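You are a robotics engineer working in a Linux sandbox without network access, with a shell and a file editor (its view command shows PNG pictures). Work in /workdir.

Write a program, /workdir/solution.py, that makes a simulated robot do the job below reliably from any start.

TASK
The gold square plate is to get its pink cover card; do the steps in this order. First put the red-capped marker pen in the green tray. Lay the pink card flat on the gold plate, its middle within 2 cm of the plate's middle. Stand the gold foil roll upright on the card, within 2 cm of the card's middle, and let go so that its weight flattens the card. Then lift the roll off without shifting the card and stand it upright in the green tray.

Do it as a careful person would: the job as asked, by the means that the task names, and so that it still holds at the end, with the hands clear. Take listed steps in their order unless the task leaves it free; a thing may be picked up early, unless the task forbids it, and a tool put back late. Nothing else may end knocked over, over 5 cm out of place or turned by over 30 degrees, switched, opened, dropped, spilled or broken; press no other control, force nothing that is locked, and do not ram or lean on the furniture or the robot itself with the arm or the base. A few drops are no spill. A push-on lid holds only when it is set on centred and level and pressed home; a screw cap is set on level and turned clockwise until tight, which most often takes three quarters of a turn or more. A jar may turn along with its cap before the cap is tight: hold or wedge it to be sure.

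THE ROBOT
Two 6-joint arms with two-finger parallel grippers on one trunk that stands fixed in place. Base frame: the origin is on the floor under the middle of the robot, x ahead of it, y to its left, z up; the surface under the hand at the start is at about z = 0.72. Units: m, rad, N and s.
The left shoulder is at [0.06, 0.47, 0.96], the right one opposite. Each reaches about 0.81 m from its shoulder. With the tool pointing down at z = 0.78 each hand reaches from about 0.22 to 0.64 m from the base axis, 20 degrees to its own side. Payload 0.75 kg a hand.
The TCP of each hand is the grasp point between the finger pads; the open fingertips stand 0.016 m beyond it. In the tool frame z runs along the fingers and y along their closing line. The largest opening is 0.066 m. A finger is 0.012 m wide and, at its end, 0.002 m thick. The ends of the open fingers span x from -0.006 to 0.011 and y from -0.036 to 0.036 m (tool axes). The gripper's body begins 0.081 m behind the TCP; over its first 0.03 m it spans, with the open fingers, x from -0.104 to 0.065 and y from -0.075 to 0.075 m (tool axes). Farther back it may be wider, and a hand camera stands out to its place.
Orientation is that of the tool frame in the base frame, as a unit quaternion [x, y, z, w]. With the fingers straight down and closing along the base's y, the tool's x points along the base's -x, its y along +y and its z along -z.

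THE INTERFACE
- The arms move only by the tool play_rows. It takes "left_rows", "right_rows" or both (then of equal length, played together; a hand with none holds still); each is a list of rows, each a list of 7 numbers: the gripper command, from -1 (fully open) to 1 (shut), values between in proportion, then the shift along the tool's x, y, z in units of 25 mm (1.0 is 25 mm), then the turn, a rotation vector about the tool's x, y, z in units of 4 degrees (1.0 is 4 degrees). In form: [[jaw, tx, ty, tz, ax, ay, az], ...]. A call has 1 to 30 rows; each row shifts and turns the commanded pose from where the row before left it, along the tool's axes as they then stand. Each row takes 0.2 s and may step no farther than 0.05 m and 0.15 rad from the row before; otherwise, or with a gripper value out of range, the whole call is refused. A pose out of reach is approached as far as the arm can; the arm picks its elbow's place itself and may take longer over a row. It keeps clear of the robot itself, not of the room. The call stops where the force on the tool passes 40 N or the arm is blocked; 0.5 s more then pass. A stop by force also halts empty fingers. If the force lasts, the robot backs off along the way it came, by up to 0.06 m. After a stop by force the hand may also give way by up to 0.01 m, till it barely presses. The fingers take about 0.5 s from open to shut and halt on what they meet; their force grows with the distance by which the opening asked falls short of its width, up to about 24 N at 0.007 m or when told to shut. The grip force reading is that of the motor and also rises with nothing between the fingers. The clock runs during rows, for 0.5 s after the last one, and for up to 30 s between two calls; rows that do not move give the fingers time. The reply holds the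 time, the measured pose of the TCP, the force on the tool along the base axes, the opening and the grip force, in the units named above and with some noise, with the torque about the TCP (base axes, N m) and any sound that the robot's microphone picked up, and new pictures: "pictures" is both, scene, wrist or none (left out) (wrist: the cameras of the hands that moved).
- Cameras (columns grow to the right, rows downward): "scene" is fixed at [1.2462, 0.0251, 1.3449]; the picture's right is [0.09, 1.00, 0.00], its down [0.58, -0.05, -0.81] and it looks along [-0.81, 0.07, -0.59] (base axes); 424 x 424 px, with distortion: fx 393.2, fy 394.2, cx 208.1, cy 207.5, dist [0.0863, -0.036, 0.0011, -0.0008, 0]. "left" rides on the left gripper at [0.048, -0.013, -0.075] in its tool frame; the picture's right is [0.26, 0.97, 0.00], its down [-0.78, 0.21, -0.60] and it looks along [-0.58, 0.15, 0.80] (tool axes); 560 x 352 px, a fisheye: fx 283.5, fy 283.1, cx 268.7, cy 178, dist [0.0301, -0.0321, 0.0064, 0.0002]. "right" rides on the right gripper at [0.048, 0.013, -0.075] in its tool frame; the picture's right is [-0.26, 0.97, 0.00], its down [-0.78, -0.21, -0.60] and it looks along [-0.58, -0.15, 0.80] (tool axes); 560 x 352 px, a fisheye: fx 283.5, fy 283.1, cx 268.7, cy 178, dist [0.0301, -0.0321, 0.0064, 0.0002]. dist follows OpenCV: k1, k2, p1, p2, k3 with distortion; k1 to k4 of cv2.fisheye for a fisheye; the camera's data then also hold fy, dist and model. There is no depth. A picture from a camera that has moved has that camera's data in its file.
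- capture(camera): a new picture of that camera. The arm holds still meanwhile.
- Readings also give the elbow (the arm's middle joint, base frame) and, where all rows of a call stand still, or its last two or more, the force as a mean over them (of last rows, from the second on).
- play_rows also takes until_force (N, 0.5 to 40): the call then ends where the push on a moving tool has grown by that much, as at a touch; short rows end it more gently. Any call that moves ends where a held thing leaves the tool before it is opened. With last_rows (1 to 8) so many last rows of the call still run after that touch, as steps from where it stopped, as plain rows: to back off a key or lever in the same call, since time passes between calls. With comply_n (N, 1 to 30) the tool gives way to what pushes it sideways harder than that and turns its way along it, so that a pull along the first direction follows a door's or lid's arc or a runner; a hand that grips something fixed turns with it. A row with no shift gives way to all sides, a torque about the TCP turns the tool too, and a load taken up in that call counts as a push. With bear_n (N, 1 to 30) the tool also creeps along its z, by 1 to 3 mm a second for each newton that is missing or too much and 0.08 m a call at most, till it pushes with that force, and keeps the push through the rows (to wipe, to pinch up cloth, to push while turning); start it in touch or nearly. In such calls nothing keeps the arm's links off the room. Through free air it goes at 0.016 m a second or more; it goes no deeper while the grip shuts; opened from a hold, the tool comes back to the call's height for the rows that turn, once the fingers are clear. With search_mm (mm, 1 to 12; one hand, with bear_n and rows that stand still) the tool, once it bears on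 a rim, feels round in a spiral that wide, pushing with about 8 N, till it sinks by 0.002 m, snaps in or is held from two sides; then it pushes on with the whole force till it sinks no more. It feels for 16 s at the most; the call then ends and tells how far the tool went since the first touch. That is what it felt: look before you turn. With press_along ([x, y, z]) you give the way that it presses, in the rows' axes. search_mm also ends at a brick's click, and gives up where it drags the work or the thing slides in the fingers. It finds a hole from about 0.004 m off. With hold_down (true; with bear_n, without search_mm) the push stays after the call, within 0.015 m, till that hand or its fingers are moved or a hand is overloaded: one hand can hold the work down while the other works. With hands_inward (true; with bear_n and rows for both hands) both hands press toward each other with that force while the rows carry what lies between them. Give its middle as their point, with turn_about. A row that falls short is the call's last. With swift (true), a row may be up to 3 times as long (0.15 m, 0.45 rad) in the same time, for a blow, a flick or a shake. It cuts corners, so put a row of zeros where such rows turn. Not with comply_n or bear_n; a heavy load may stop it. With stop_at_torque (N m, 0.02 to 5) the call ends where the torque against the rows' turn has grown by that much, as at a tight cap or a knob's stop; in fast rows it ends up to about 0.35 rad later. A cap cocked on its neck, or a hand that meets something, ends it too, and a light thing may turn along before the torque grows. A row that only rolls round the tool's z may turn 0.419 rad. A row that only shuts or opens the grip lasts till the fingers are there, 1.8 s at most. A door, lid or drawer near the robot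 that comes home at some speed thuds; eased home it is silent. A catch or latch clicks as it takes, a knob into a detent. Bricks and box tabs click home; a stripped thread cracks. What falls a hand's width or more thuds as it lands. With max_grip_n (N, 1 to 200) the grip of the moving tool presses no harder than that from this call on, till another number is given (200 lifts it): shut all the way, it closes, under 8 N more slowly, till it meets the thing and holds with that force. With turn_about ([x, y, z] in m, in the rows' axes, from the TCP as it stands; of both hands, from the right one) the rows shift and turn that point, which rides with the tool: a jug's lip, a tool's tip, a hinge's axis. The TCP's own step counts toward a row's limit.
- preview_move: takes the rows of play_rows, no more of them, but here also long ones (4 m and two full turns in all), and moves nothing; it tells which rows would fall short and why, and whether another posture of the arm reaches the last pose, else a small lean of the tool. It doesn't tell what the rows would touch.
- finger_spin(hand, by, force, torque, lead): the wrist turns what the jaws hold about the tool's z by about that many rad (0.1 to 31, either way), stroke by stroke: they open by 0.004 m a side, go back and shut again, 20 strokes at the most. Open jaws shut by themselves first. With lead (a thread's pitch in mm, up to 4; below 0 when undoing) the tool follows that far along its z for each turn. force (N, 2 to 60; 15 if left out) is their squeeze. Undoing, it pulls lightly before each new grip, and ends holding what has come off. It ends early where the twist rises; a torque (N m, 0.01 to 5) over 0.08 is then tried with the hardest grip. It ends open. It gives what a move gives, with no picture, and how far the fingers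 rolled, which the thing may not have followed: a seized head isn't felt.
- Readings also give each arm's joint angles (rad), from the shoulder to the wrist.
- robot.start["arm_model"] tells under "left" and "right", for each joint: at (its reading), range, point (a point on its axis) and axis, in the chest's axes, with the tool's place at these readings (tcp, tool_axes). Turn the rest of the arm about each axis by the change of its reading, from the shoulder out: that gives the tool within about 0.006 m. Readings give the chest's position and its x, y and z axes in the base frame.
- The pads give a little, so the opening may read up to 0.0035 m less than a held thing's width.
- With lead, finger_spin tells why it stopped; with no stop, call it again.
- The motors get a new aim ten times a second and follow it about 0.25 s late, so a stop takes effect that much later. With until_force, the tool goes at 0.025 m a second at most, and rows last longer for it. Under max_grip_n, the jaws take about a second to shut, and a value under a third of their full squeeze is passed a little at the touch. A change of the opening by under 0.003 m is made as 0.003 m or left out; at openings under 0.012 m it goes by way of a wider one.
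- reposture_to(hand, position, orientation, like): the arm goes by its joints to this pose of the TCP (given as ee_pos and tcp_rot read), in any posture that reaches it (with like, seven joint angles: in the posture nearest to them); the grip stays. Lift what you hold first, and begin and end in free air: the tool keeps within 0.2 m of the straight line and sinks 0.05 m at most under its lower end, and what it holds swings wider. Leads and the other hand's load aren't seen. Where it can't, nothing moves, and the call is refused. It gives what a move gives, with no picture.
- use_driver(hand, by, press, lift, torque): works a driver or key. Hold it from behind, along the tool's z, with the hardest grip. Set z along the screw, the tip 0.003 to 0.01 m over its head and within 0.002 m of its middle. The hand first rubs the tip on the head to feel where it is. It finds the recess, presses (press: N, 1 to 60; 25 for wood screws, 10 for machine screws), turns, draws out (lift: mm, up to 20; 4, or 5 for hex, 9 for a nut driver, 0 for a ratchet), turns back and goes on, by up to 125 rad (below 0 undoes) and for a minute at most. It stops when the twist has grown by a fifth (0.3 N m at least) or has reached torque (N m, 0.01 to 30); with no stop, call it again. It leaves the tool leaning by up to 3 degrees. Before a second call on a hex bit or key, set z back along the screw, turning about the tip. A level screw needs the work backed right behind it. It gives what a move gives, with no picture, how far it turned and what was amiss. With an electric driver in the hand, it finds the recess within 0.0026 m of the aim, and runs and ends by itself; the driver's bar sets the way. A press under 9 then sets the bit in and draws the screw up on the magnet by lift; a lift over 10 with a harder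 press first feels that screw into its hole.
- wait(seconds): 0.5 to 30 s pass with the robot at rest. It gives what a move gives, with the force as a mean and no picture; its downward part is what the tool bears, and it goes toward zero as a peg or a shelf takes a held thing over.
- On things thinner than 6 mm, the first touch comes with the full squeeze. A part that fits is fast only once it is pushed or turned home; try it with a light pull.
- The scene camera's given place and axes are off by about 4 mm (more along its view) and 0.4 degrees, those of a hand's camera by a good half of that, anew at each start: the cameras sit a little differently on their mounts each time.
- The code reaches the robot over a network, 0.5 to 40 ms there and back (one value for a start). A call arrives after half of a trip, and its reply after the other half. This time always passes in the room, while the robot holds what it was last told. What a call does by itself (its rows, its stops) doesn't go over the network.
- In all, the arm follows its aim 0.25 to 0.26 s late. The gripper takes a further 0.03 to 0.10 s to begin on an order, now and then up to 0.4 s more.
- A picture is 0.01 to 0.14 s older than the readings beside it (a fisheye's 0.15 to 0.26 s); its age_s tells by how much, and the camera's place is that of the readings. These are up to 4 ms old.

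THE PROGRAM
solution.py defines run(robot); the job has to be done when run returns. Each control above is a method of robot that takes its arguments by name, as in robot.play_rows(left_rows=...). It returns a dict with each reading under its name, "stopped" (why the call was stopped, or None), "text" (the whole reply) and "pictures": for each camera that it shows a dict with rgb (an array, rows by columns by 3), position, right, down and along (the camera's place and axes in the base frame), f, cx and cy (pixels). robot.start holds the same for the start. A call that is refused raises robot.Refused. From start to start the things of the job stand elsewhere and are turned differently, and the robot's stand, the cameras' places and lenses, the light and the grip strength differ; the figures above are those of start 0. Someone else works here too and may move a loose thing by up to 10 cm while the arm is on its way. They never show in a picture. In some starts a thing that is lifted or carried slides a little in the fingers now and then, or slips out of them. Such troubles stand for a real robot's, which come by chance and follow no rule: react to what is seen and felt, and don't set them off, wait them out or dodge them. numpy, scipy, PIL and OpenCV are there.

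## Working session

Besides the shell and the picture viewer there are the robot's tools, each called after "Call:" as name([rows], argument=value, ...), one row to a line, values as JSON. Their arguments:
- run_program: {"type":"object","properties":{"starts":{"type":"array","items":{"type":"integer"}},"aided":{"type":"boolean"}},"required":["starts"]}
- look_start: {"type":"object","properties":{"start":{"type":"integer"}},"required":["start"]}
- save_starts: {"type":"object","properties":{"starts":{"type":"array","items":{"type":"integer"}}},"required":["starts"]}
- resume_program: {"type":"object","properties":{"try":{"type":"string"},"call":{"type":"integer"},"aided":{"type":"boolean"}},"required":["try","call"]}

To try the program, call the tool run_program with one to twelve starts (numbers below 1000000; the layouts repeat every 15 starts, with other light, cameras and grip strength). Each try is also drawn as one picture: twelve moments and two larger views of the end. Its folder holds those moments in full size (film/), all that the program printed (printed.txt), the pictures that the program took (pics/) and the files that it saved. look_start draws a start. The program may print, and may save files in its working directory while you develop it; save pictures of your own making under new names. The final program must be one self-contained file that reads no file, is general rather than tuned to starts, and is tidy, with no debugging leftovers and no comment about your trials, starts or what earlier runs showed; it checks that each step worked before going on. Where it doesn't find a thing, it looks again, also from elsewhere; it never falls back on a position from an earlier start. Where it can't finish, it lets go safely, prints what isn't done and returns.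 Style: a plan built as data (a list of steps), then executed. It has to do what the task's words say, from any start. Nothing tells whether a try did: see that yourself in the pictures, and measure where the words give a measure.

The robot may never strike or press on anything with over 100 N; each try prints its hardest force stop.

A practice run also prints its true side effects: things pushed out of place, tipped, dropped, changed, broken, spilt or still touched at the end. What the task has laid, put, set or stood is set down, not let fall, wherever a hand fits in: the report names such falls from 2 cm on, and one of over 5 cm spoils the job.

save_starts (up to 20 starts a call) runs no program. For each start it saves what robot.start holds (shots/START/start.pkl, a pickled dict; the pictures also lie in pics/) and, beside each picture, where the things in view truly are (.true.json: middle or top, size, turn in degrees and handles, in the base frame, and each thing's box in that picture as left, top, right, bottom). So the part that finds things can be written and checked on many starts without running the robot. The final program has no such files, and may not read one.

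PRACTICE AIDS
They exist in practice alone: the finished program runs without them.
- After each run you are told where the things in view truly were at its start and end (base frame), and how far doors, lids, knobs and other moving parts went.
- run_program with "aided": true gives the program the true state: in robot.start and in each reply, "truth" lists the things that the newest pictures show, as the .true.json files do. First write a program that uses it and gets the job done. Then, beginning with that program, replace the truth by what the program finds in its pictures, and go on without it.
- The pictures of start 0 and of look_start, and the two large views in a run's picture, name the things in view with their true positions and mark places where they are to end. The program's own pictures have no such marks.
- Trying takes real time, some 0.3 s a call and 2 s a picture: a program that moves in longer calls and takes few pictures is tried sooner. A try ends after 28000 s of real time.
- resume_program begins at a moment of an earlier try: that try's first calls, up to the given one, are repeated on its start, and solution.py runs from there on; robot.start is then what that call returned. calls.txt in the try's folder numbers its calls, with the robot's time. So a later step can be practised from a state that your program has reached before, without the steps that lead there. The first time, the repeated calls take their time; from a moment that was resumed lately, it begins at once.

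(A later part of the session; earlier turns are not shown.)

```bash
cd /workdir && wc -l src/*.py && cat src/a_geometry.py src/c_arm.py
```

```text
  248 src/a_geometry.py
  404 src/b_vision.py
  236 src/c_arm.py
  256 src/d_planner.py
  312 src/e_job.py
 1456 total
"""Cover the gold plate with the pink card, press it with the foil roll, and tidy pen and roll into the tray.

The scene camera keeps a model of where the things are. Before each grip and each release the hand's
own camera finds where the fingers truly are in that model. The job itself is PLAN, at the end.
"""
import itertools
from collections import namedtuple
from functools import partial

import cv2
import numpy as np
from scipy.spatial import ConvexHull, KDTree
from scipy.spatial.transform import Rotation

# ---------------------------------------------------------------- geometry

TABLE = 0.72
UP = np.array([0.0, 0.0, 1.0])
deg = np.radians


class Trouble(Exception):
    """A step did not go as it should; the robot looks again and tries anew."""


class Pose:
    """A place p and a rotation matrix R, or a whole array of them."""

    def __init__(self, p=(0, 0, 0), R=np.eye(3)):
        self.p, self.R = np.array(p, float), np.array(R, float)

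    def __matmul__(self, other):
        return Pose(self.p + (self.R @ other.p[..., None])[..., 0], self.R @ other.R)

    def __getitem__(self, index):
        return Pose(self.p[index], self.R[index])

    def inv(self):
        return Pose(-self.p @ self.R, self.R.T)

    def place(self, points):
        return points @ np.swapaxes(self.R, -1, -2) + self.p[..., None, :]

    def local(self, points):
        return (points - self.p) @ self.R

    def moved(self, shift, turn=None):
        """Shifted, and turned about its own origin, both along the outer axes."""
        return Pose(self.p + shift, self.R if turn is None else rotation(turn) @ self.R)

    def offset(self, other):
        """The shift and the turn, as six numbers, that take the other pose to this one."""
        return np.r_[self.p - other.p, Rotation.from_matrix(self.R @ other.R.T).as_rotvec()]

    def near(self, other, shift, turn):
        offset = self.offset(other)
        return norm(offset[:3]) < shift and norm(offset[3:]) < turn

    @property
    def yaw(self):
        return bearing(self.R[..., 0])


def rotation(vector):
    return cv2.Rodrigues(np.array(vector, float))[0]


def about(axis, angle):
    i, j = (axis + 1) % 3, (axis + 2) % 3
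    R = np.zeros(np.shape(angle) + (3, 3))
    R[..., axis, axis] = 1
    R[..., i, i] = R[..., j, j] = np.cos(angle)
    R[..., j, i], R[..., i, j] = np.sin(angle), -np.sin(angle)
    return R


rot_x, rot_y, rot_z = (partial(about, axis) for axis in range(3))


def pointing(heading, dip, roll=0.0):
    """Tool axes: fingers toward the heading, dipped below level; at roll 0 they close level, camera below."""
    return rot_z(heading) @ rot_y(np.pi / 2 + dip) @ rot_z(roll)


def norm(vectors):
    return np.linalg.norm(vectors, axis=-1)


def unit(vectors):
    return vectors / np.maximum(norm(vectors), 1e-12)[..., None]


def bearing(vectors):
    return np.arctan2(vectors[..., 1], vectors[..., 0])


def apart(a, b):
    """Distance between points as seen from above."""
    return norm(a[..., :2] - b[..., :2])


def excess(value, start, scale):
    """A cost that is nil up to start and reaches 1 a scale farther on; a scale below 0 counts downward."""
    return np.maximum((value - start) / scale, 0) ** 2


def block(*axes):
    """All combinations of the given values, one to a row."""
    return np.array(list(itertools.product(*axes)), float).reshape(-1, len(axes))


def rounded(length, width, corner, z):
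    """Points round a level rectangle with round corners."""
    angles = np.concatenate([np.linspace(k, k + 1, 4) * np.pi / 2 for k in range(4)])
    signs = np.repeat([[1, 1], [-1, 1], [-1, -1], [1, -1]], 4, axis=0)
    xy = signs * [length / 2 - corner, width / 2 - corner] + corner * np.c_[np.cos(angles), np.sin(angles)]
    return np.c_[xy, np.full(len(xy), z)]


def turned(profile, sides=24):
    """Points on a body turned about z, from (z, radius) pairs."""
    angles = np.arange(sides) * 2 * np.pi / sides
    return np.vstack([np.c_[r * np.cos(angles), r * np.sin(angles), np.full(sides, z)] for z, r in profile])


# ---------------------------------------------------------------- the things

GREY = 0
COLOURS = PINK, GOLD, GREEN, RED, WHITE = range(1, 6)

# half: half of the size; parts: convex pieces with their colours; yaws: the turns that look different.
Shape = namedtuple('Shape', 'half parts yaws saturation')
SHAPES = {
    'tray': Shape(np.array([0.125, 0.090, 0.0175]),
                  [(GREEN, np.vstack([rounded(0.250, 0.180, 0.015, 0.0175), rounded(0.250, 0.180, 0.015, 0.0145),
                                      rounded(0.230, 0.160, 0.010, -0.0175)]))],
                  deg([0, 45, 90, 135]), (0.2, 1.0)),
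    'card': Shape(np.array([0.0635, 0.038, 0.001]),
                  [(PINK, block((-0.0635, 0.0635), (-0.038, 0.038), (-0.0008, 0.0008)))],
                  deg([0, 45, 90, 135]), (0.1, 1.0)),
    'roll': Shape(np.array([0.028, 0.028, 0.0415]),
                  [(GOLD, turned([(-0.0405, 0.028), (0.0405, 0.028)]))],
                  deg([0]), (0.56, 1.0)),
    'plate': Shape(np.array([0.043, 0.043, 0.0045]),
                   [(GOLD, np.vstack([rounded(0.086, 0.086, 0.004, -0.0045), rounded(0.086, 0.086, 0.004, 0.002),
                                      rounded(0.082, 0.082, 0.003, 0.0045)]))],
                   deg([0, 30, 60]), (0.1, 0.62)),
    'pen': Shape(np.array([0.0675, 0.009, 0.009]),
                 [(RED, np.vstack([turned([(0.0203, 0.009), (0.0633, 0.009), (0.0675, 0.007)], 16)[:, [2, 0, 1]],
                                   block((0.024, 0.061), [-0.0106], (-0.002, 0.002))])),
                  (RED, turned([(-0.0675, 0.008), (-0.060, 0.0086)], 16)[:, [2, 0, 1]]),
                  (WHITE, turned([(-0.060, 0.0086), (0.0183, 0.0086)], 16)[:, [2, 0, 1]])],
                 deg(range(0, 360, 45)), (0.0, 1.0)),
}
BODY = {name: np.vstack([points for _, points in shape.parts]) for name, shape in SHAPES.items()}
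SURFACE = {'pen': turned([(along, 0.009) for along in np.linspace(-0.0675, 0.0675, 10)], 4)[:, [2, 0, 1]],
           'card': block(np.linspace(-0.0635, 0.0635, 7), np.linspace(-0.038, 0.038, 5), [0]),
           'roll': turned([(along, 0.028) for along in np.linspace(-0.0415, 0.0415, 4)], 12)}
AXIS = {'pen': 0, 'roll': 2}
ROLL_TOP = TABLE + 2 * SHAPES['roll'].half[2]
TRAY_FLOOR = TABLE + 0.004
TRAY_MOUTH = rounded(0.228, 0.158, 0.010, 0.0175)
TRAY_INSIDE = np.array([0.111, 0.076])


def upright(pose):
    return abs(pose.R[2, 2]) > np.cos(deg(10))


def span(name, pose):
    """The heights of a thing's lowest and highest points."""
    half, up = SHAPES[name].half, np.abs(pose.R[2])
    reach = half @ up
    if name in AXIS:
        reach = half[AXIS[name]] * up[AXIS[name]] + half[1] * norm(np.delete(up, AXIS[name]))
    return pose.p[2] - reach, pose.p[2] + reach


def gap(name, pose, points):
    """Distance of points from a thing; below zero inside it. The tray counts as its four walls."""
    local, half = np.abs(pose.local(points)), SHAPES[name].half
    beyond = local - half
    if name == 'roll':
        beyond[..., 0], beyond[..., 1] = norm(local[..., :2]) - half[0], -1
    if name == 'tray':
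        inner = (TRAY_INSIDE - local[..., :2]).min(-1)
        beyond[..., 0] = np.where(inner > 0, inner, beyond[..., 0])
    return norm(np.maximum(beyond, 0)) + np.minimum(beyond.max(-1), 0)


def in_tray(things, points):
    return (np.abs(things['tray'].local(points)[..., :2]) < TRAY_INSIDE + 0.004).all(-1)


def support(name, spot, things):
    """The height of the table, or of what lies on it and would bear a thing whose middle is over that spot."""
    height = TABLE
    bearers = {'card': ('plate',), 'roll': ('plate', 'card'), 'pen': ('plate', 'card')}.get(name, ())
    for other in set(bearers) & set(things):
        if things[other].p[2] < TABLE + 0.02 and gap(other, things[other], np.r_[spot[:2], things[other].p[2]]) < 0:
            height = max(height, span(other, things[other])[1])
    if bearers and 'tray' in things and in_tray(things, spot):
        height = max(height, TRAY_FLOOR)
    return height


def on_roll(name, pose):
    return name == 'card' and abs(pose.p[2] - ROLL_TOP) < 0.005


def roll_under(card, things):
    return gap('card', card, things['roll'].p + SHAPES['roll'].half[2] * UP) < 0.004


# ---------------------------------------------------------------- the hand's shape, in the tool frame

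OPEN = 0.066
FINGER = np.array([[9.5, 0, 16], [0, 0, 16], [9.5, 2, 16], [0, 2, 16],
                   [21, 4.5, -36], [21, 23, -36], [-24, 6, -52], [-18, 24, -52]]) / 1000
KNUCKLE = np.vstack([block((0.028, -0.010), (0.005, 0.025), (-0.042, -0.056)),
                     block((0.016, -0.030), (0.005, 0.030), (-0.056, -0.081))])
HAND_BODY = [block((-0.028, 0.028), (-0.075, -0.04, 0.0, 0.04, 0.075), (-0.081, -0.111)),
             block((0.030, 0.068), (-0.03, 0.0, 0.03), (-0.075, -0.115)),
             block((-0.060, -0.104), (-0.025, 0.025), (-0.081, -0.130)),
             block((-0.038, 0.038), (-0.038, 0.038), (-0.12, -0.16, -0.20, -0.23))]
# Straight edges of an open finger, by which a hand's camera finds how it sits on its mount.
FINGER_EDGES = np.array([[[-0.2, 32.7, 15.1], [-19.3, 37.9, -38.9]], [[8.6, 35.2, 16.7], [17.3, 52.0, -25.1]],
                         [[9.6, 32.8, 15.0], [0.8, 32.6, 14.8]], [[3.2, 35.0, -4.5], [9.8, 37.2, -34.0]]]) / 1000


def finger_parts(opening):
    return [(part + [0, opening / 2, 0]) * [1, side, 1] for side in (1, -1) for part in (FINGER, KNUCKLE)]


def filled(corners):
    """A convex part's corners with the points midway between them."""
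    return np.unique((corners[:, None] + corners).reshape(-1, 3) / 2, axis=0)


def finger_points(opening):
    points = np.vstack([filled(FINGER), KNUCKLE]) + [0, opening / 2, 0]
    return np.vstack([points, points * [1, -1, 1]])


BODY_POINTS = np.vstack(HAND_BODY)
PAD = np.array([0.004, 0.0, 0.008])


# ---------------------------------------------------------------- an arm

SHOULDER, WRIST = 1, 4
STRAIGHT_WRIST = 0.28
# Friction and weight leave a joint this far from its aim after it has risen (first row) or fallen (second row).
BARE_PLAY = np.array([[-3, 3, -4, -5, -2, -3], [3, 35, 10, 5, 8, 3]]) / 1000
LOAD_PLAY = np.array([[0, 22, 4, 0, 0, 0], [0, 45, 8, 0, 0, 0]]) / 1000
SAME_ERROR = np.r_[deg([1.0, 1.0, 1.5, 2.5, 2.5, 3.0]), 0.008, 0.008]
LOCAL_ERROR = np.r_[0.0025, 0.0025, 0.0025, deg([0.6, 0.6, 0.6])]


class Arm:
    """An arm's six joints, its moves, and what is known of how far its readings are off.

    The error has fourteen numbers: an offset for each joint, a level shift against the scene camera, and a
    shift and turn that hold only near the place where they were found.
    """

    def __init__(self, robot, side):
        self.robot, self.side = robot, side
        start, model = robot.start, robot.start['arm_model'][side]
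        points = np.array(model['point'])
        upper = points[3] - points[1]
        self.shoulder = start['chest position'] + points[1]
        self.lengths = norm(np.array([upper, points[5] - points[3], model['tcp'] - points[5]]))
        self.crank = np.arctan2(norm(upper[:2]), upper[2]) - model['at'][1]
        self.sense = np.sign(model['axis'][0][2])
        self.limits = np.delete(model['range'], 2, 0).T
        self.read(start)
        self.aim, self.opening = self.q - BARE_PLAY.mean(0) / 2, OPEN
        self.play = self.bare_play = BARE_PLAY.copy()
        self.error, self.doubt = np.zeros(14), np.diag(np.r_[SAME_ERROR, LOCAL_ERROR] ** 2)
        self.checked_at = self.pose
        shift = self.sensitivity()[:3] * (np.arange(14) < 6)
        gain = self.doubt @ shift.T @ np.linalg.inv(shift @ self.doubt @ shift.T + 0.006 ** 2 * np.eye(3))
        self.doubt -= gain @ shift @ self.doubt
        self.given_mount = self.chain(self.q)[2].inv() @ picture_pose(start['pictures'][side])
        self.mount, self.mount_scores = self.given_mount, 0.0
        self.find_mount(start['pictures'][side])

    # ---- kinematics

    def chain(self, q):
        """The elbow, the wrist and the tool's pose at these joint angles."""
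        a, b, c, d, e, f = np.moveaxis(q, -1, 0)
        base = rot_z(self.sense * a)
        elbow = self.shoulder + self.lengths[0] * (base @ rot_y(b + self.crank))[..., 2]
        forearm = base @ rot_y(b + c)
        wrist = elbow + self.lengths[1] * forearm[..., 2]
        R = forearm @ rot_z(self.sense * d) @ rot_y(e) @ rot_z(self.sense * f)
        return elbow, wrist, Pose(wrist + self.lengths[2] * R[..., 2], R)

    def pose_at(self, q, error=None):
        """Where the tool truly is when the joints read so."""
        error = self.error if error is None else error
        return self.chain(q + error[:6])[2].moved(error[8:11] + [*error[6:8], 0], error[11:])

    @property
    def pose(self):
        return self.pose_at(self.q)

    @property
    def branch(self):
        return np.sign(self.q[WRIST])

    def solve(self, pose, branch):
        """The readings that truly give these poses, the wrist bent to one side; NaN where out of reach."""
        pose = pose.moved(-self.error[8:11] - [*self.error[6:8], 0], -self.error[11:])
        upper, fore, hand = self.lengths
        wrist = pose.p - hand * pose.R[..., 2] - self.shoulder
        turn, out, up, far = bearing(wrist), norm(wrist[..., :2]), wrist[..., 2], norm(wrist)
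        cosine = (upper ** 2 + far ** 2 - fore ** 2) / (2 * upper * far)
        lean = np.arctan2(out, up) - np.arccos(np.where(np.abs(cosine) < 1, cosine, np.nan))
        slope = np.arctan2(out - upper * np.sin(lean), up - upper * np.cos(lean))
        M = np.swapaxes(rot_z(turn) @ rot_y(slope), -1, -2) @ pose.R
        side = np.asarray(branch)[..., None]
        q = np.stack([self.sense * turn, lean - self.crank, slope - lean + self.crank,
                      self.sense * bearing(side * M[..., :, 2]), branch * np.arccos(np.clip(M[..., 2, 2], -1, 1)),
                      self.sense * bearing(side * M[..., 2, :] * [-1, 1, 1])], -1)
        return q - self.error[:6]

    def strain(self, q):
        """The cost of postures near a limit, a straight elbow or a straight wrist; infinite for those past it."""
        spare = np.minimum(q - self.limits[0], self.limits[1] - q) * [1, 3, 1, 1, 1, 1]
        elbow, wrist = q[..., 2] - self.crank, np.abs(q[..., WRIST])
        cost = (excess(spare, 0.5, -0.4).sum(-1) + excess(elbow, 0.8, -0.5) + excess(elbow, 2.3, 0.3)
                + excess(wrist, 0.7, -0.35) + 0.03 * q[..., 3] ** 2)
        return np.where((spare.min(-1) > 0.1) & (elbow > 0.25) & (wrist > STRAIGHT_WRIST + 0.04), cost, np.inf)

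    def at_height(self, q, height):
        """The same postures with the shoulder turned so that the tool is at this height."""
        q = np.array(q)
        for _ in range(3):
            tool = self.pose_at(q).p
            q[..., SHOULDER] += (tool[..., 2] - height) / np.maximum(apart(tool, self.shoulder), 0.2)
        return q

    def bodies(self):
        """Convex bodies that cover the arm; the first four are the fingers."""
        elbow, wrist, _ = self.chain(self.q + self.error[:6])
        joint = 0.045 * unit(block((-1, 0, 1), (-1, 0, 1), (-1, 0, 1)))
        links = [np.vstack([a + joint, b + joint]) for a, b in ((self.shoulder, elbow), (elbow, wrist))]
        return [self.pose.place(part) for part in finger_parts(self.width) + HAND_BODY] + links

    # ---- the error in the readings

    def sensitivity(self):
        pose = self.pose
        return np.array([self.pose_at(self.q, self.error + 1e-4 * e).offset(pose) for e in np.eye(14)]).T / 1e-4

    def expected(self):
        """The hand's pose and its slack, once the local error has faded with the way gone since the last look."""
        way = self.pose.offset(self.checked_at)
        kept = np.r_[np.ones(8), np.full(6, 0.93 * np.exp(-norm(way[:3]) / 0.2 - norm(way[3:])))]
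        self.error = kept * self.error
        self.doubt = np.outer(kept, kept) * self.doubt + np.diag((1 - kept ** 2) * np.r_[SAME_ERROR, LOCAL_ERROR] ** 2)
        self.checked_at, H = self.pose, self.sensitivity()
        return self.pose, H @ self.doubt @ H.T

    def correct(self, found, slack_left):
        """Take in where a picture shows the hand to be; False, and more doubt, if that is hard to believe."""
        H = self.sensitivity()
        expected = H @ self.doubt @ H.T
        surprise = found.offset(self.pose)
        if surprise @ np.linalg.solve(expected, surprise) > 60:
            self.doubt = self.doubt + np.diag(np.r_[SAME_ERROR, LOCAL_ERROR] ** 2) / 4
            return False
        gain = self.doubt @ H.T @ np.linalg.inv(expected)
        self.error = self.error + gain @ surprise
        self.error[8:] += found.offset(self.pose)
        self.doubt = self.doubt - gain @ (expected - slack_left) @ gain.T
        return True

    def find_mount(self, picture):
        if self.width > OPEN - 0.001:
            self.mount_scores = self.mount_scores + finger_contrast(picture, self.given_mount)
            self.mount = self.given_mount.moved(MOUNT_SHIFTS[self.mount_scores.argmax()])

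    # ---- moves

    def read(self, reply):
        self.q = np.delete(np.array(reply[self.side + '_joint angles'], float), 2)
        self.width, self.squeeze = reply[self.side + '_width'], reply[self.side + '_gripper_force']

    def call(self, control, **arguments):
        try:
            reply = getattr(self.robot, control)(**arguments)
        except self.robot.Refused as refusal:
            raise Trouble(f'the {self.side} arm refused a move: {refusal}') from None
        self.read(reply)
        if reply['stopped'] or 'out of reach' in reply['text']:
            self.aim = self.q
            if control == 'play_rows':
                self.relax()
            raise Trouble(f"the {self.side} arm stopped: {reply['stopped'] or 'out of reach'}")

    def reposture(self, aim):
        tool = self.chain(aim)[2]
        self.call('reposture_to', hand=self.side, position=tool.p.tolist(),
                  orientation=Rotation.from_matrix(tool.R).as_quat().tolist(), like=np.insert(aim, 2, 0).tolist())
        self.aim = aim

    def relax(self):
        """Command the arm to where it is, so that it presses on nothing and its commanded pose is known."""
        self.reposture(self.q - self.play.mean(0))

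    def play_aims(self, aims, openings):
        """Send the commanded joint angles and openings as rows of the tool's own steps."""
        rows, before = [], self.aim
        for aim, opening in zip(aims, openings):
            way = self.chain(aim)[2].offset(self.chain(before)[2])
            pieces = int(max(norm(way[:3]) / 0.045, norm(way[3:]) / 0.135)) + 1
            for after in np.linspace(before, aim, pieces + 1)[1:]:
                step = (self.chain(before)[2].inv() @ self.chain(after)[2]).offset(Pose())
                rows.append((after, opening, [1 - 2 * opening / OPEN, *step[:3] / 0.025, *step[3:] / deg(4)]))
                before = after
        for first in range(0, len(rows), 30):
            batch = rows[first:first + 30]
            self.call('play_rows', **{self.side + '_rows': [[float(v) for v in row] for _, _, row in batch]})
            self.aim, self.opening, _ = batch[-1]

    def follow(self, path, opening=None, free=True):
        """Go through joint angles, leading each joint by its play, which a move through free air teaches."""
        lag, aims = self.q - self.aim, []
        for before, q in zip([self.q, *path], path):
            lag = np.clip(lag - 20 * (q - before), *self.play)
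            aims.append(q - lag)
        self.play_aims(aims, np.linspace(self.opening, self.opening if opening is None else opening, len(aims) + 1)[1:])
        if free:
            led = lag == self.play
            self.play += np.clip(self.q - path[-1], -0.015, 0.015) * (0.35 * led.any(0) + 0.4 * led)
            self.play.sort(0)

    def move(self, pose, step=0.015, within=np.inf, opening=None, free=True):
        """Move the tool along a straight line, then trim till it is within that distance of the pose."""
        start = self.pose
        way = pose.offset(start)
        shares = eased(max(norm(way[:3]) / step, norm(way[3:]) / (5 * step)))
        path = np.array([self.solve(start.moved(share * way[:3], share * way[3:]), self.branch) for share in shares])
        if not (np.all((path > self.limits[0]) & (path < self.limits[1])) and np.abs(path[:, WRIST]).min() > 0.15
                and np.abs(np.diff([self.q, *path], axis=0)).max() < 1):
            raise Trouble(f'the {self.side} arm cannot go straight to where it should')
        self.follow(path, opening, free)
        for _ in range(3):
            if norm(self.pose.p - pose.p) > within:
                self.follow(path[-1:])

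    def burden(self, heft):
        """Allow for a load's weight in the joints' play."""
        self.bare_play = self.play
        self.play = self.play + heft * apart(self.pose.p, self.shoulder) * LOAD_PLAY

    def unburden(self):
        self.play = self.bare_play

    def sweep(self, path):
        """Follow a long path; where it takes the wrist through straight, the arm gets past that by its joints."""
        bent = np.flatnonzero(np.abs(path[:, WRIST]) > STRAIGHT_WRIST)
        here, there = (bent[(path[bent, WRIST] * self.branch > 0) == same] for same in (True, False))
        if len(here):
            self.follow(path[:here[-1] + 1])
        if len(there):
            self.reposture(path[there[0]])
            self.follow(path[there[0]:])

    def set_opening(self, opening, rows=1):
        if opening != self.opening:
            self.play_aims([self.aim] * (rows + 1), [*np.linspace(self.opening, opening, rows + 1)[1:], opening])


def eased(steps):
    """Shares of a way, about that many steps long, that set out and arrive gently."""
    shares = np.linspace(0, 1, int(1.3 * steps) + 3)[1:]
    return 0.3 * shares + 0.7 * shares ** 2 * (3 - 2 * shares)
```

```bash
cd /workdir && cat src/d_planner.py
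```

```text
# ---------------------------------------------------------------- ways to hold and to set down each thing

def pen_grips(things, arm):
    """Across the barrel, the fingertips just over what it lies on."""
    along, heading, dip, lean, roll = block((-0.02, 0, 0.02), (0, np.pi), deg([90, 78, 67, 58]),
                                            deg([0, -10, 10, -20, 20]), (0, np.pi)).T
    pen = things['pen']
    R = rot_z(pen.yaw) @ rot_x(lean) @ pointing(heading, dip, roll)
    hands = Pose(pen.p + np.outer(along, pen.R[:, 0]), R) @ Pose([-PAD[0], 0, 0])
    tips = hands.place(finger_points(0.018))[..., 2].min(1)
    hands = hands.moved(((span('pen', pen)[0] + 0.002 - tips) / R[:, 2, 2])[:, None] * R[..., 2])
    return hands, (along / 0.03) ** 2 + (lean / deg(16)) ** 2 + excess(dip, deg(80), -deg(35))


def card_grips(things, arm):
    """By its faces where it overhangs, the fingers nearly level and the camera above the card."""
    end, along, across, heading, dip = block((-1, 1), (0.039, 0.045, 0.051), (-0.018, -0.009, 0, 0.009, 0.018),
                                             deg(range(-90, 91, 10)), deg([6, 11])).T
    tip, back = np.c_[-along, across], -np.c_[np.cos(heading), np.sin(heading)]
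    depth = ((SHAPES['card'].half[:2] - tip * np.sign(back)) / np.maximum(np.abs(back), 1e-6)).min(1)
    card = things['card'] @ Pose(R=rot_z((end < 0) * np.pi))
    hands = card @ Pose(np.c_[tip, 0 * end], pointing(heading, dip, arm.sense * np.pi / 2)) @ Pose([-PAD[0], 0, -0.016])
    if 'roll' in things:
        far_rim = ((things['roll'].p - hands.p) * unit(hands.R[..., 2] * [1, 1, 0])).sum(1) + SHAPES['roll'].half[0]
        hands.p[:, 2] = things['card'].p[2] + np.maximum(far_rim, 0.016) * np.tan(dip) + 0.001
    cost = (1.2 * np.sin(heading) ** 2 + 0.6 * np.sin(2 * heading) ** 2 + excess(depth, 0.024, 0.012)
            + excess(depth, 0.018, -0.006) + dip + 0.3 * (np.abs(across) + along) / 0.02)
    return hands, np.where(things['card'].p[2] > TABLE + 0.05, cost, np.inf)


def roll_grips(things, arm):
    """Across its diameter: standing, above its middle, so that it hangs upright; lying, aslant from one end."""
    roll = things['roll']
    if upright(roll):
        heading, dip, spin = block(deg(range(0, 360, 10)), deg([45, 52, 60, 70, 80, 90]), (0, np.pi)).T
        middle, cost = roll.p + 0.014 * UP, ((dip - deg(65)) / deg(35)) ** 2 + 0.3 * spin
    else:
        heading, dip, spin = block(bearing(roll.R[:, 2]) + np.array([0, np.pi]), deg([35, 42, 50]), (0, np.pi)).T
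        middle, cost = roll.p - 0.003 * UP, 0 * dip
    return Pose(middle, pointing(heading, dip, spin)) @ Pose(-PAD), cost


def seated(name, inside):
    """A thing's pose in the tool frame once the jaws have centred it and squared it to their faces."""
    axis = inside.R[:, AXIS.get(name, 2)]
    squared = unit(axis * [1, 0, 1]) if name in AXIS else np.array([0, np.sign(axis[1]), 0])
    return inside.moved([0, -inside.p[1], 0], np.cross(axis, squared))


def spun(rests, costs, angles, extra, things):
    """A round thing may be set down turned about x: the pen to any side, the roll on either end."""
    index, turn = block(range(len(costs)), range(len(angles))).astype(int).T
    return rests[index] @ Pose(R=rot_x(angles[turn])), costs[index] + np.array(extra)[turn]


def leaned(rests, costs, things):
    """The card is brought down tilted, on its far edge, as the hand is too deep to hold it level so low."""
    index, side, tilt = block(range(len(costs)), range(4), deg([26, 30, 35, 41])).T
    index, half = index.astype(int), SHAPES['card'].half
    outward = rot_z(side * np.pi / 2)
    edge = outward[..., 0] * half
    R = outward @ rot_y(tilt) @ np.swapaxes(outward, 1, 2)
    cards = rests[index] @ Pose(edge, R) @ Pose(-edge)
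    points = cards.place(block(np.linspace(-1, 1, 21), np.linspace(-1, 1, 13), [-1]) * half)
    plate = things['plate']
    over_plate = gap('plate', plate, points * [1, 1, 0] + plate.p * UP) < 0.002
    spare = (points[..., 2] - np.where(over_plate, span('plate', plate)[1], TABLE)).min(1)
    return cards.moved(-spare[:, None] * UP), costs[index] + ((tilt - deg(24)) / deg(12)) ** 2


# opening: on the way in and out; widths: what a true hold reads; heft: its weight, in rolls; press: how far past its
# place the soft arm is led to be sure that it is borne; slide: how far it may shift along and about the tool's axes.
Handling = namedtuple('Handling', 'grips attitudes opening widths heft press slide')
HANDLING = {
    'pen': Handling(pen_grips, partial(spun, angles=deg([0, -12, 12, -24, 24]), extra=[0, 0.4, 0.4, 1.2, 1.2]),
                    0.040, (0.011, 0.022), 0.0, 0.001, np.r_[0.001, 0.0007, 0.001, deg([2, 3, 2])]),
    'card': Handling(card_grips, leaned,
                     OPEN, (0.0004, 0.0035), 0.0, 0.0, np.r_[0.003, 0.001, 0.003, deg([1.5, 6, 1.5])]),
    'roll': Handling(roll_grips, partial(spun, angles=deg([0, 180]), extra=[0, 0]),
                     OPEN, (0.048, 0.060), 1.0, 0.004, np.r_[0.0015, 0.0007, 0.0015, deg([1.5, 4, 1.5])]),
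}
APPROACH, HOVER = 0.08, 0.025


def backed_off(name, hands, distance):
    """The hand drawn back from a thing that it has let go: level from under the card, else along the fingers."""
    return hands.moved(-distance * unit(hands.R[..., 2] * [1, 1, name != 'card']))


# ---------------------------------------------------------------- places: resting poses with their costs

def standing(name, spots, yaws):
    index, yaw = block(range(len(spots)), yaws).T
    return Pose(spots[index.astype(int)] + SHAPES[name].half[2] * UP, rot_z(yaw))


def on_middle_of(bearer, things, name, arm):
    rests = standing(name, np.array([[*things[bearer].p[:2], span(bearer, things[bearer])[1]]]), deg(range(0, 360, 8)))
    return rests, excess(room_round(name, rests, things, bearer, 'plate'), 0.02, -0.015)


def inside_tray(things, name, arm):
    tray = things['tray']
    spots = tray.place(block(np.linspace(-0.072, 0.072, 9), np.linspace(-0.038, 0.038, 5), [TRAY_FLOOR - tray.p[2]]))
    rests = standing(name, spots, tray.yaw + deg(range(0, 360, 15)))
    room = room_round(name, rests, things)
    cost = excess(room, 0.028, -0.016)
    if name == 'pen':
        cost += 0.6 * np.clip(1 - np.abs(((tray.p - rests.p) * rests.R[..., 1]).sum(1)) / 0.04, 0, 1)
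    fits = (room > 0.009) & in_tray(things, rests.place(BODY[name])).all(1)
    return rests[fits], cost[fits]


def within_reach_of(other_arm, footprints, busy, things, name, arm):
    """Empty table that the other arm reaches. The table is sure to be there between places where things stood."""
    spots = block(np.arange(0.2, 0.7, 0.015), np.arange(-0.3, 0.3, 0.015), [TABLE])
    sides = ConvexHull(footprints[:, :2]).equations
    outside = (spots[:, :2] @ sides[:, :2].T + sides[:, 2]).max(1)
    fits = (outside < 0.01) & (apart(spots, other_arm.shoulder) < 0.69) & (apart(spots, arm.shoulder) < 0.72)
    yaws = deg(range(0, 360, 15))
    rests, outside = standing(name, spots[fits], yaws), np.repeat(outside[fits], len(yaws))
    reach = 0.69
    if name == 'pen':
        reach = 0.59 + 0.09 * np.cos(rests.yaw - bearing(rests.p - other_arm.shoulder)) ** 4
    spare = reach - apart(rests.p, other_arm.shoulder)
    tree = KDTree(busy[:, :2])
    room = np.minimum(tree.query(rests.place(SURFACE[name])[..., :2])[0].min(1), tree.query(rests.p[:, :2])[0] - 0.025)
    cost = (excess(spare, 0.07, -0.05) + excess(outside, -0.04, 0.035) + excess(room, 0.035, -0.02)
            + excess(room_round(name, rests, things), 0.06, -0.04) + 2 * apart(rests.p, things[name].p))
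    fits = (spare > 0) & (room > 0.006)
    return rests[fits], cost[fits]


# ---------------------------------------------------------------- choosing among them

def room_to(things, points, *ignored):
    """The least distance of each set of points from the things and from the shelf on the robot's stand."""
    shelf = np.stack([points[..., 0] - 0.19, np.abs(points[..., 1]) - 0.6, points[..., 2] - 0.83], -1)
    gaps = [gap(name, pose, points) for name, pose in things.items() if name not in ignored]
    return np.min(gaps + [norm(np.maximum(shelf, 0))], 0).min(-1)


def room_round(name, poses, things, *ignored):
    return room_to(things, poses.place(SURFACE[name]), name, *ignored)


def hand_room(hands, opening, things, name):
    """The room round the hand; its fingers may come up to the named thing and down to the table."""
    body = hands.place(BODY_POINTS)
    return np.minimum.reduce([room_to(things, hands.place(finger_points(opening)), name), room_to(things, body) - 0.004,
                              body[..., 2].min(-1) - TABLE - 0.004])


def cramped(room):
    return np.where(room > 0.006, excess(room, 0.022, -0.012), np.inf)


def cheapest(costs, added, bound=np.inf):
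    """The index and total of the cheapest choice, working out the added cost only where it can matter."""
    order, best = np.argsort(costs), None
    for first in range(0, len(order), 40):
        batch = order[first:first + 40]
        batch = batch[costs[batch] < bound]
        if len(batch) == 0:
            break
        totals = costs[batch] + added(batch)
        if totals.min() < bound:
            best, bound = batch[totals.argmin()], totals.min()
    return best, bound


def choose_release(arm, branch, start, name, inside, targets, things, bound=np.inf, inertia=0.25):
    """The best pose for the hand that holds a thing so to set it down, or None, and its cost."""
    poses, costs = targets
    hands = poses @ inside.inv()
    usable = hands.R[:, 2, 2] < -0.2
    hands, costs = hands[usable], costs[usable]
    q = arm.solve(hands, branch)
    costs = costs + arm.strain(q) + inertia * norm(np.nan_to_num(q) - start)
    others = {other: pose for other, pose in things.items() if other != name}

    def added(batch):
        hand = hands[batch]
        ways = [backed_off(name, hand, 0.03), backed_off(name, hand, 0.065), hand.moved(HOVER * UP)]
        postures = [arm.solve(way, branch) for way in ways]
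        strain = np.max([arm.strain(p) + 1e3 * (np.abs(p - q[batch]).max(1) > 1) for p in postures], 0)
        opening, bearer = HANDLING[name].opening, 'plate' if name == 'card' else None
        return 0.5 * strain + cramped(np.min([hand_room(way, opening, others, bearer) for way in [hand, *ways[:2]]], 0))

    best, cost = cheapest(costs, added, bound)
    return None if best is None else hands[best], cost


Route = namedtuple('Route', 'cost arm branch grip place')


def choose_route(arm, name, place, things):
    """The best grip by which this arm can take a thing to a place, or None."""
    handling, best = HANDLING[name], Route(50.0, *[None] * 4)
    targets = handling.attitudes(*place(things, name, arm), things=things)
    grips, grip_costs = handling.grips(things, arm)
    ways = [grips, grips @ Pose([0, 0, -APPROACH / 2]), grips @ Pose([0, 0, -APPROACH]), grips.moved(HOVER * UP)]
    choices = []
    for branch in (1, -1):
        postures = np.array([arm.solve(way, branch) for way in ways])
        strain = arm.strain(postures)
        costs = grip_costs + strain[0] + 0.5 * strain[1:].max(0)
        usable = np.flatnonzero(np.isfinite(costs) & (np.ptp(postures, axis=0).max(1) < 1))
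        costs = costs[usable] + cramped(np.min([hand_room(way[usable], handling.opening, things, name)
                                                for way in ways[:3]], 0, initial=1.0))
        choices += [(cost, branch, i, postures[0, i]) for cost, i in zip(costs, usable)]
    for cost, branch, i, q in sorted(choices, key=lambda choice: choice[0]):
        if cost >= best.cost:
            break
        inside = seated(name, grips[i].inv() @ things[name])
        release, more = choose_release(arm, branch, q, name, inside, targets, things, best.cost - cost)
        if release is not None:
            best = Route(cost + more, arm, branch, grips[i], place)
    return best if best.arm else None


def choose_path(arm, goal, things, load):
    """Joint angles from here to the goal, no higher than is needed to clear all things; load is in the tool frame."""
    points = np.vstack([finger_points(max(arm.width, arm.opening)), BODY_POINTS, load])
    margin = 0.02 if len(load) else 0.035
    ends = np.array([arm.q, goal])
    heights = arm.pose_at(ends).p[:, 2]

    def room(q):
        placed = arm.pose_at(q).place(points)
        return np.minimum(room_to(things, placed), placed[..., 2].min(-1) - TABLE - 0.005)

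    def steps(a, b):
        way = arm.pose_at(np.linspace(a, b, 9)).p
        return max(norm(np.diff(way, axis=0)).sum() / 0.03, np.abs(b - a)[3:].sum() / 0.11, np.abs(b - a).max() / 0.1)

    start_room, goal_room = np.minimum(room(ends) - 0.005, margin)
    best, best_spare = None, -np.inf
    for top in np.arange(0.95 if goal[WRIST] * arm.branch < 0 else heights.min(), 1.12, 0.015):
        a, b = arm.at_height(ends, np.maximum(heights, top))
        shares = eased(steps(a, b))
        across = arm.at_height(a + np.outer(shares, b - a), np.maximum(heights[0] + shares * np.diff(heights), top))
        up, down = (np.linspace(c, d, int(steps(c, d) * 1.5 + 1.5))[1:] for c, d in ((arm.q, a), (b, goal)))
        path = np.vstack([up, across, down, goal])
        tool = arm.pose_at(path).p
        needed = np.minimum(start_room + 0.25 * norm(tool - arm.pose.p), goal_room + 0.25 * norm(tool - tool[-1]))
        spare = (room(path) - np.minimum(needed, margin)).min()
        if spare >= 0:
            return path
        if spare > best_spare:
            best, best_spare = path, spare
    if best_spare < -0.01:
        raise Trouble(f'the {arm.side} arm has no free way')
    return best
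```

```bash
cd /workdir && cat src/e_job.py
```

```text
# ---------------------------------------------------------------- seeing and handling the things

# gripped, inside: the thing's pose in the tool frame as the jaws closed, and as last seen.
Load = namedtuple('Load', 'arm name gripped inside')
# So many more edge points must bear out a long slide in the fingers before it is believed.
SLIDE_COST = 15


class Job:
    """The two arms, the model of the table, and what is in hand."""

    def __init__(self, robot):
        self.robot, self.arms = robot, [Arm(robot, side) for side in ('left', 'right')]
        self.things, self.doubtful, self.load = {}, set(SHAPES), None
        self.footprints, self.busy = np.zeros((0, 3)), None

    def other(self, arm):
        return self.arms[arm is self.arms[0]]

    # ---- looking

    def scene_view(self):
        picture = self.robot.capture(camera='scene')['pictures']['scene']
        return View(picture, picture_pose(picture), [body for arm in self.arms for body in arm.bodies()])

    def hand_view(self, arm):
        picture = self.robot.capture(camera=arm.side)['pictures'][arm.side]
        arm.find_mount(picture)
        return View(picture, arm.pose @ arm.mount, arm.bodies()[:4] + self.other(arm).bodies(), arm.mount)

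    def track(self, name, views):
        """Whether a resting thing shows near where it was or, if it does not look right there, anywhere else."""
        old, amiss = self.things.get(name), False
        raised = old and on_roll(name, old)
        for view in views if old else ():
            pose, share, match = rested(view, name, old, self.things, ROLL_TOP if raised else None)
            if share > 0.2 and match > 0.65:
                self.things[name] = old if view.mount and pose.near(old, 0.02, deg(15)) else pose
                return True
            share, match = view.evidence(name, self.things)
            amiss |= share > 0.4 and view.mount is None
            if share > 0.4 and match < 0.3:
                self.doubtful.add(name)
        things = {other: pose for other, pose in self.things.items() if not (raised and other == 'roll')}
        for view in views if name in self.doubtful else views[:int(amiss)]:
            pose = search(view, name, things)
            if pose:
                share, match = views[0].evidence(name, {**self.things, name: pose})
                if share < 0.4 or match > 0.2:
                    self.things[name] = pose
                    return True
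        return False

    def infer_hidden(self, name):
        """Whether a thing that does not show is under the card, where it is put if it has to be there."""
        card = self.things['card']
        under = name in self.things and gap('card', card, np.r_[self.things[name].p[:2], card.p[2]]) < 0
        if not under and (name == 'roll' or name in self.doubtful):
            self.things[name], under = Pose([*card.p[:2], TABLE + SHAPES[name].half[2]], card.R), True
        return under

    def look(self, arm=None):
        """Bring the model up to date from the scene camera and, given an arm, from its hand's camera too."""
        hand, doubt = arm.expected() if arm else (None, None)
        views = [self.scene_view()] + ([self.hand_view(arm)] if arm else [])
        held = self.load.name if self.load else None
        if held:
            self.things[held] = self.load.arm.pose @ self.load.inside
        seen = {name for name in SHAPES if name != held and self.track(name, views)}
        if 'card' in seen:
            bearer = 'roll' if on_roll('card', self.things['card']) else 'plate'
            if bearer not in seen | {held} and self.infer_hidden(bearer):
                seen.add(bearer)
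        self.doubtful -= seen
        if arm:
            poses = self.locate(arm, hand, doubt, views, held)
            self.things.update({name: poses[name] for name in self.things if name in seen or name == held})
            if held:
                self.load = self.load._replace(inside=poses['hand'].inv() @ poses[held])
        return views[0]

    def locate(self, arm, hand, doubt, views, held):
        """Fit the hand to the things, then all together. A load has slid only if that explains the pictures better."""
        coarse, fine = (20, 15, 10, 7, 5, 4), (4, 3, 2, 1.5, 1, 1)
        resting = {name: resting_slack(name, pose, 0.006, 3) for name, pose in self.things.items()}
        downhill, trials = np.r_[unit(-hand.R[2] * [1, 0, 1]), 0, 0, 0], []
        for drop in (0, 0.01, 0.02, 0.03) if held else (0,):
            prior, slacks = {**self.things, 'hand': hand}, {'hand': doubt}
            if held:
                prior[held] = prior[held].moved(drop * hand.R @ downhill[:3])
            starts = [fit(views, prior, slacks, coarse, held).poses]
            if held:
                slacks[held] = np.diag(HANDLING[held].slide ** 2) + 0.003 ** 2 * np.outer(downhill, downhill)
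                starts.append(fit(views, prior, slacks, coarse, held, starts[0]).poses)
            fits = [fit(views, prior, {**resting, **slacks}, fine, held, start) for start in starts]
            trials += [(found.score - SLIDE_COST * (drop > 0), found) for found in fits]
        _, best = max(trials, key=lambda trial: trial[0])
        if not arm.correct(best.poses['hand'], best.slacks['hand']):
            raise Trouble(f'the {arm.side} hand does not see the things where they should be')
        return best.poses

    def take_stock(self):
        """Draw the arms back and look; while a thing's place is in doubt, look again from elsewhere."""
        for arm in self.arms:
            self.perch(arm, 0)
        self.busy = clutter(self.look())
        for turn, arm in itertools.product(deg([-35, 0, -65, 35]), self.arms):
            if self.doubtful:
                self.perch(arm, turn)
                self.look(arm)
                self.perch(arm, 0)
        if self.doubtful:
            raise Trouble('not found: ' + ', '.join(self.doubtful))
        points = np.vstack([pose.place(BODY[name]) for name, pose in self.things.items()])
        self.footprints = np.vstack([self.footprints, points[points[:, 2] < TABLE + 0.012]])

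    # ---- moving about

    def travel(self, arm, pose, branch):
        goal, things, load = arm.solve(pose, branch), self.things, np.zeros((0, 3))
        if not np.isfinite(goal).all():
            raise Trouble(f'the {arm.side} arm does not reach that far')
        if self.load:
            things = {name: pose for name, pose in things.items() if name != self.load.name}
            load = self.load.inside.place(SURFACE[self.load.name])
        arm.sweep(choose_path(arm, goal, things, load))

    def perch(self, arm, turn):
        """Draw an arm back above its stand, turned outward by that much, its camera overlooking the table."""
        heading = turn * np.sign(arm.shoulder[1])
        spot = arm.shoulder * [1, 1, 0] + rot_z(heading) @ [0.25, 0, 1.0]
        pose = Pose(spot, pointing(heading, np.pi / 2))
        if not pose.near(arm.pose, 0.05, deg(15)):
            self.travel(arm, pose, 1)
        arm.set_opening(OPEN)

    def relay(self, arm):
        return partial(within_reach_of, self.other(arm), self.footprints, self.busy)

    # ---- taking and setting down

    def carry(self, name, place):
        """Take a thing to its place or, where no arm reaches both, to where the other arm can take it on."""
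        for places in ([place, place], [self.relay(arm) for arm in self.arms]):
            routes = [choose_route(arm, name, goal, self.things) for arm, goal in zip(self.arms, places)]
            if any(routes):
                route = min(filter(None, routes), key=lambda route: route.cost)
                self.pick(name, route)
                return self.put(route.place)
        raise Trouble(f'no way to take the {name} to its place')

    def pick(self, name, route):
        arm, approach = route.arm, route.grip @ Pose([0, 0, -APPROACH])
        self.travel(arm, approach, route.branch)
        try:
            self.grip(name, route)
        except Trouble:
            arm.set_opening(HANDLING[name].opening)
            arm.move(approach)
            raise
        arm.move(arm.pose.moved(HOVER * UP), step=0.01)
        self.check_load()
        if name != 'card' and not self.load.inside.near(self.load.gripped, 0.014, deg(20)):
            self.set_down_below()
            raise Trouble(f'the {name} has slid in the fingers and is to be gripped anew')

    def grip(self, name, route):
        """Close in on a thing by stages, looking before each, and shut the jaws on it."""
        arm, hold = route.arm, self.things[name].inv() @ route.grip
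        for distance, within in ((APPROACH, 0.008), (0.045, 0.003), (0.0, 0.002), (0.0, 0.002)):
            self.look(arm)
            grip = self.things[name] @ hold
            if name in self.doubtful or not grip.near(route.grip, 0.02, deg(12)):
                raise Trouble(f'the {name} is no longer where it was')
            pose = grip @ Pose([0, 0, -distance])
            if not pose.near(arm.pose, within, deg(4)):
                arm.move(pose, step=0.01, within=within, opening=HANDLING[name].opening)
        inside = seated(name, arm.pose.inv() @ self.things[name])
        arm.set_opening(0.0, rows=3)
        if not holds(arm, name):
            raise Trouble(f'the fingers did not get hold of the {name}')
        self.load = Load(arm, name, inside, inside)
        self.doubtful.add(name)
        arm.burden(HANDLING[name].heft)

    def check_load(self):
        if not holds(self.load.arm, self.load.name):
            raise Trouble(f'the {self.load.name} has slipped out')
        self.look(self.load.arm)

    def aim_release(self, place, inertia):
        """The hand's pose at which the load rests on its place."""
        arm, name, _, inside = self.load
        targets = HANDLING[name].attitudes(*place(self.things, name, arm), things=self.things)
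        release, _ = choose_release(arm, arm.branch, arm.q, name, inside, targets, self.things, inertia=inertia)
        if release is None:
            raise Trouble(f'the {name} cannot be set down there as it is held')
        return release

    def put(self, place):
        """Carry the load to just over its place, aim again from there, and set it down."""
        arm, release = self.load.arm, self.aim_release(place, 0.25)
        for _ in range(5):
            self.travel(arm, release.moved(HOVER * UP), arm.branch)
            self.check_load()
            release = self.aim_release(place, 4.0)
            if release.moved(HOVER * UP).near(arm.pose, 0.015, deg(10)):
                return self.set_down(release)
        raise Trouble(f'the place for the {self.load.name} does not stay put')

    def set_down(self, release):
        """Lower the load till it is borne, which is early if the soft arm stays above its aim, and let go."""
        arm, name, _, _ = self.load
        above = release.moved(0.012 * UP)
        if arm.pose.p[2] > above.p[2]:
            arm.move(above, step=0.008, within=0.002)
        if arm.pose.p[2] < above.p[2] + 0.005:
            arm.move(release.moved(-HANDLING[name].press * UP), step=0.004, free=False)
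        if arm.pose.p[2] > release.p[2] + 0.008:
            arm.relax()
        self.let_go()

    def set_down_below(self):
        arm, name, _, inside = self.load
        pose = arm.pose @ inside
        self.set_down(arm.pose.moved((support(name, pose.p, self.things) - span(name, pose)[0]) * UP))

    def let_go(self):
        """Open as far as the fingertips stay clear, draw the hand back, and see how the thing has come to rest."""
        arm, name, _, inside = self.load
        floor = support(name, (arm.pose @ inside).p, self.things)
        openings = np.linspace(min(arm.width + 0.012, OPEN), HANDLING[name].opening, 20)
        clear = [opening for opening in openings if arm.pose.place(finger_points(opening))[:, 2].min() > floor + 0.004]
        arm.set_opening(max(clear, default=openings[0]), rows=4)
        self.forget_load()
        arm.move(backed_off(name, arm.pose, 0.065), step=0.008)
        self.look(arm)

    def forget_load(self):
        """From now on the load is looked for where it comes to rest under the hand."""
        arm, name, _, inside = self.load
        pose = arm.pose @ inside
        pose = Pose(pose.p, rot_z(0 if name == 'roll' else pose.yaw))
        self.things[name], self.load = set_on(support(name, pose.p, self.things), name, pose), None
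        arm.unburden()

    def unload(self, place):
        """After trouble, set down what is still in hand: on its place, on empty table, or else right below."""
        for goal in (place, 'table', 'below'):
            if self.load and not holds(self.load.arm, self.load.name):
                self.forget_load()
            if not self.load:
                return
            try:
                if goal == 'below':
                    self.set_down_below()
                else:
                    self.put(self.relay(self.load.arm) if goal == 'table' else goal)
            except Trouble as trouble:
                print(trouble)


def holds(arm, name):
    least, most = HANDLING[name].widths
    return arm.opening == 0 and least < arm.width < most


# ---------------------------------------------------------------- the plan

def is_in_tray(name, things):
    ends = things[name].place(np.outer([-1, 1], SHAPES[name].half * np.eye(3)[AXIS[name]]))
    return in_tray(things, ends).all() and (name != 'roll' or upright(things[name]))


def is_centred_on(bearer, name, things):
    pose, below = things[name], things[bearer]
    return apart(pose.p, below.p) < 0.013 and abs(span(name, pose)[0] - span(bearer, below)[1]) < 0.005 and upright(pose)


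# lasts: whether the step's result has to hold to the end.
Step = namedtuple('Step', 'words thing place is_done lasts')
PLAN = [
    Step('put the marker pen in the tray', 'pen', inside_tray, is_in_tray, True),
    Step('lay the card on the plate', 'card', partial(on_middle_of, 'plate'), partial(is_centred_on, 'plate'), True),
    Step('stand the roll on the card', 'roll', partial(on_middle_of, 'card'), partial(is_centred_on, 'card'), False),
    Step('stand the roll in the tray', 'roll', inside_tray, is_in_tray, True),
]
ATTEMPTS = 16


def first_undone(reached, things):
    """The number of the step to do next; a lasting result that no longer holds takes the job back to its step."""
    for number, step in enumerate(PLAN):
        if (step.lasts or number >= reached) and not step.is_done(step.thing, things):
            return number
    return len(PLAN)


def run(robot):
    job, reached = Job(robot), 0
    for _ in range(ATTEMPTS):
        try:
            job.take_stock()
            reached = first_undone(reached, job.things)
            if reached == len(PLAN):
                return print('The job is done.')
            print('Next:', PLAN[reached].words)
            job.carry(PLAN[reached].thing, PLAN[reached].place)
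        except Trouble as trouble:
            print(trouble)
            job.unload(PLAN[reached].place)
    print('Not done:', '; '.join(step.words for step in PLAN[reached:]))
```

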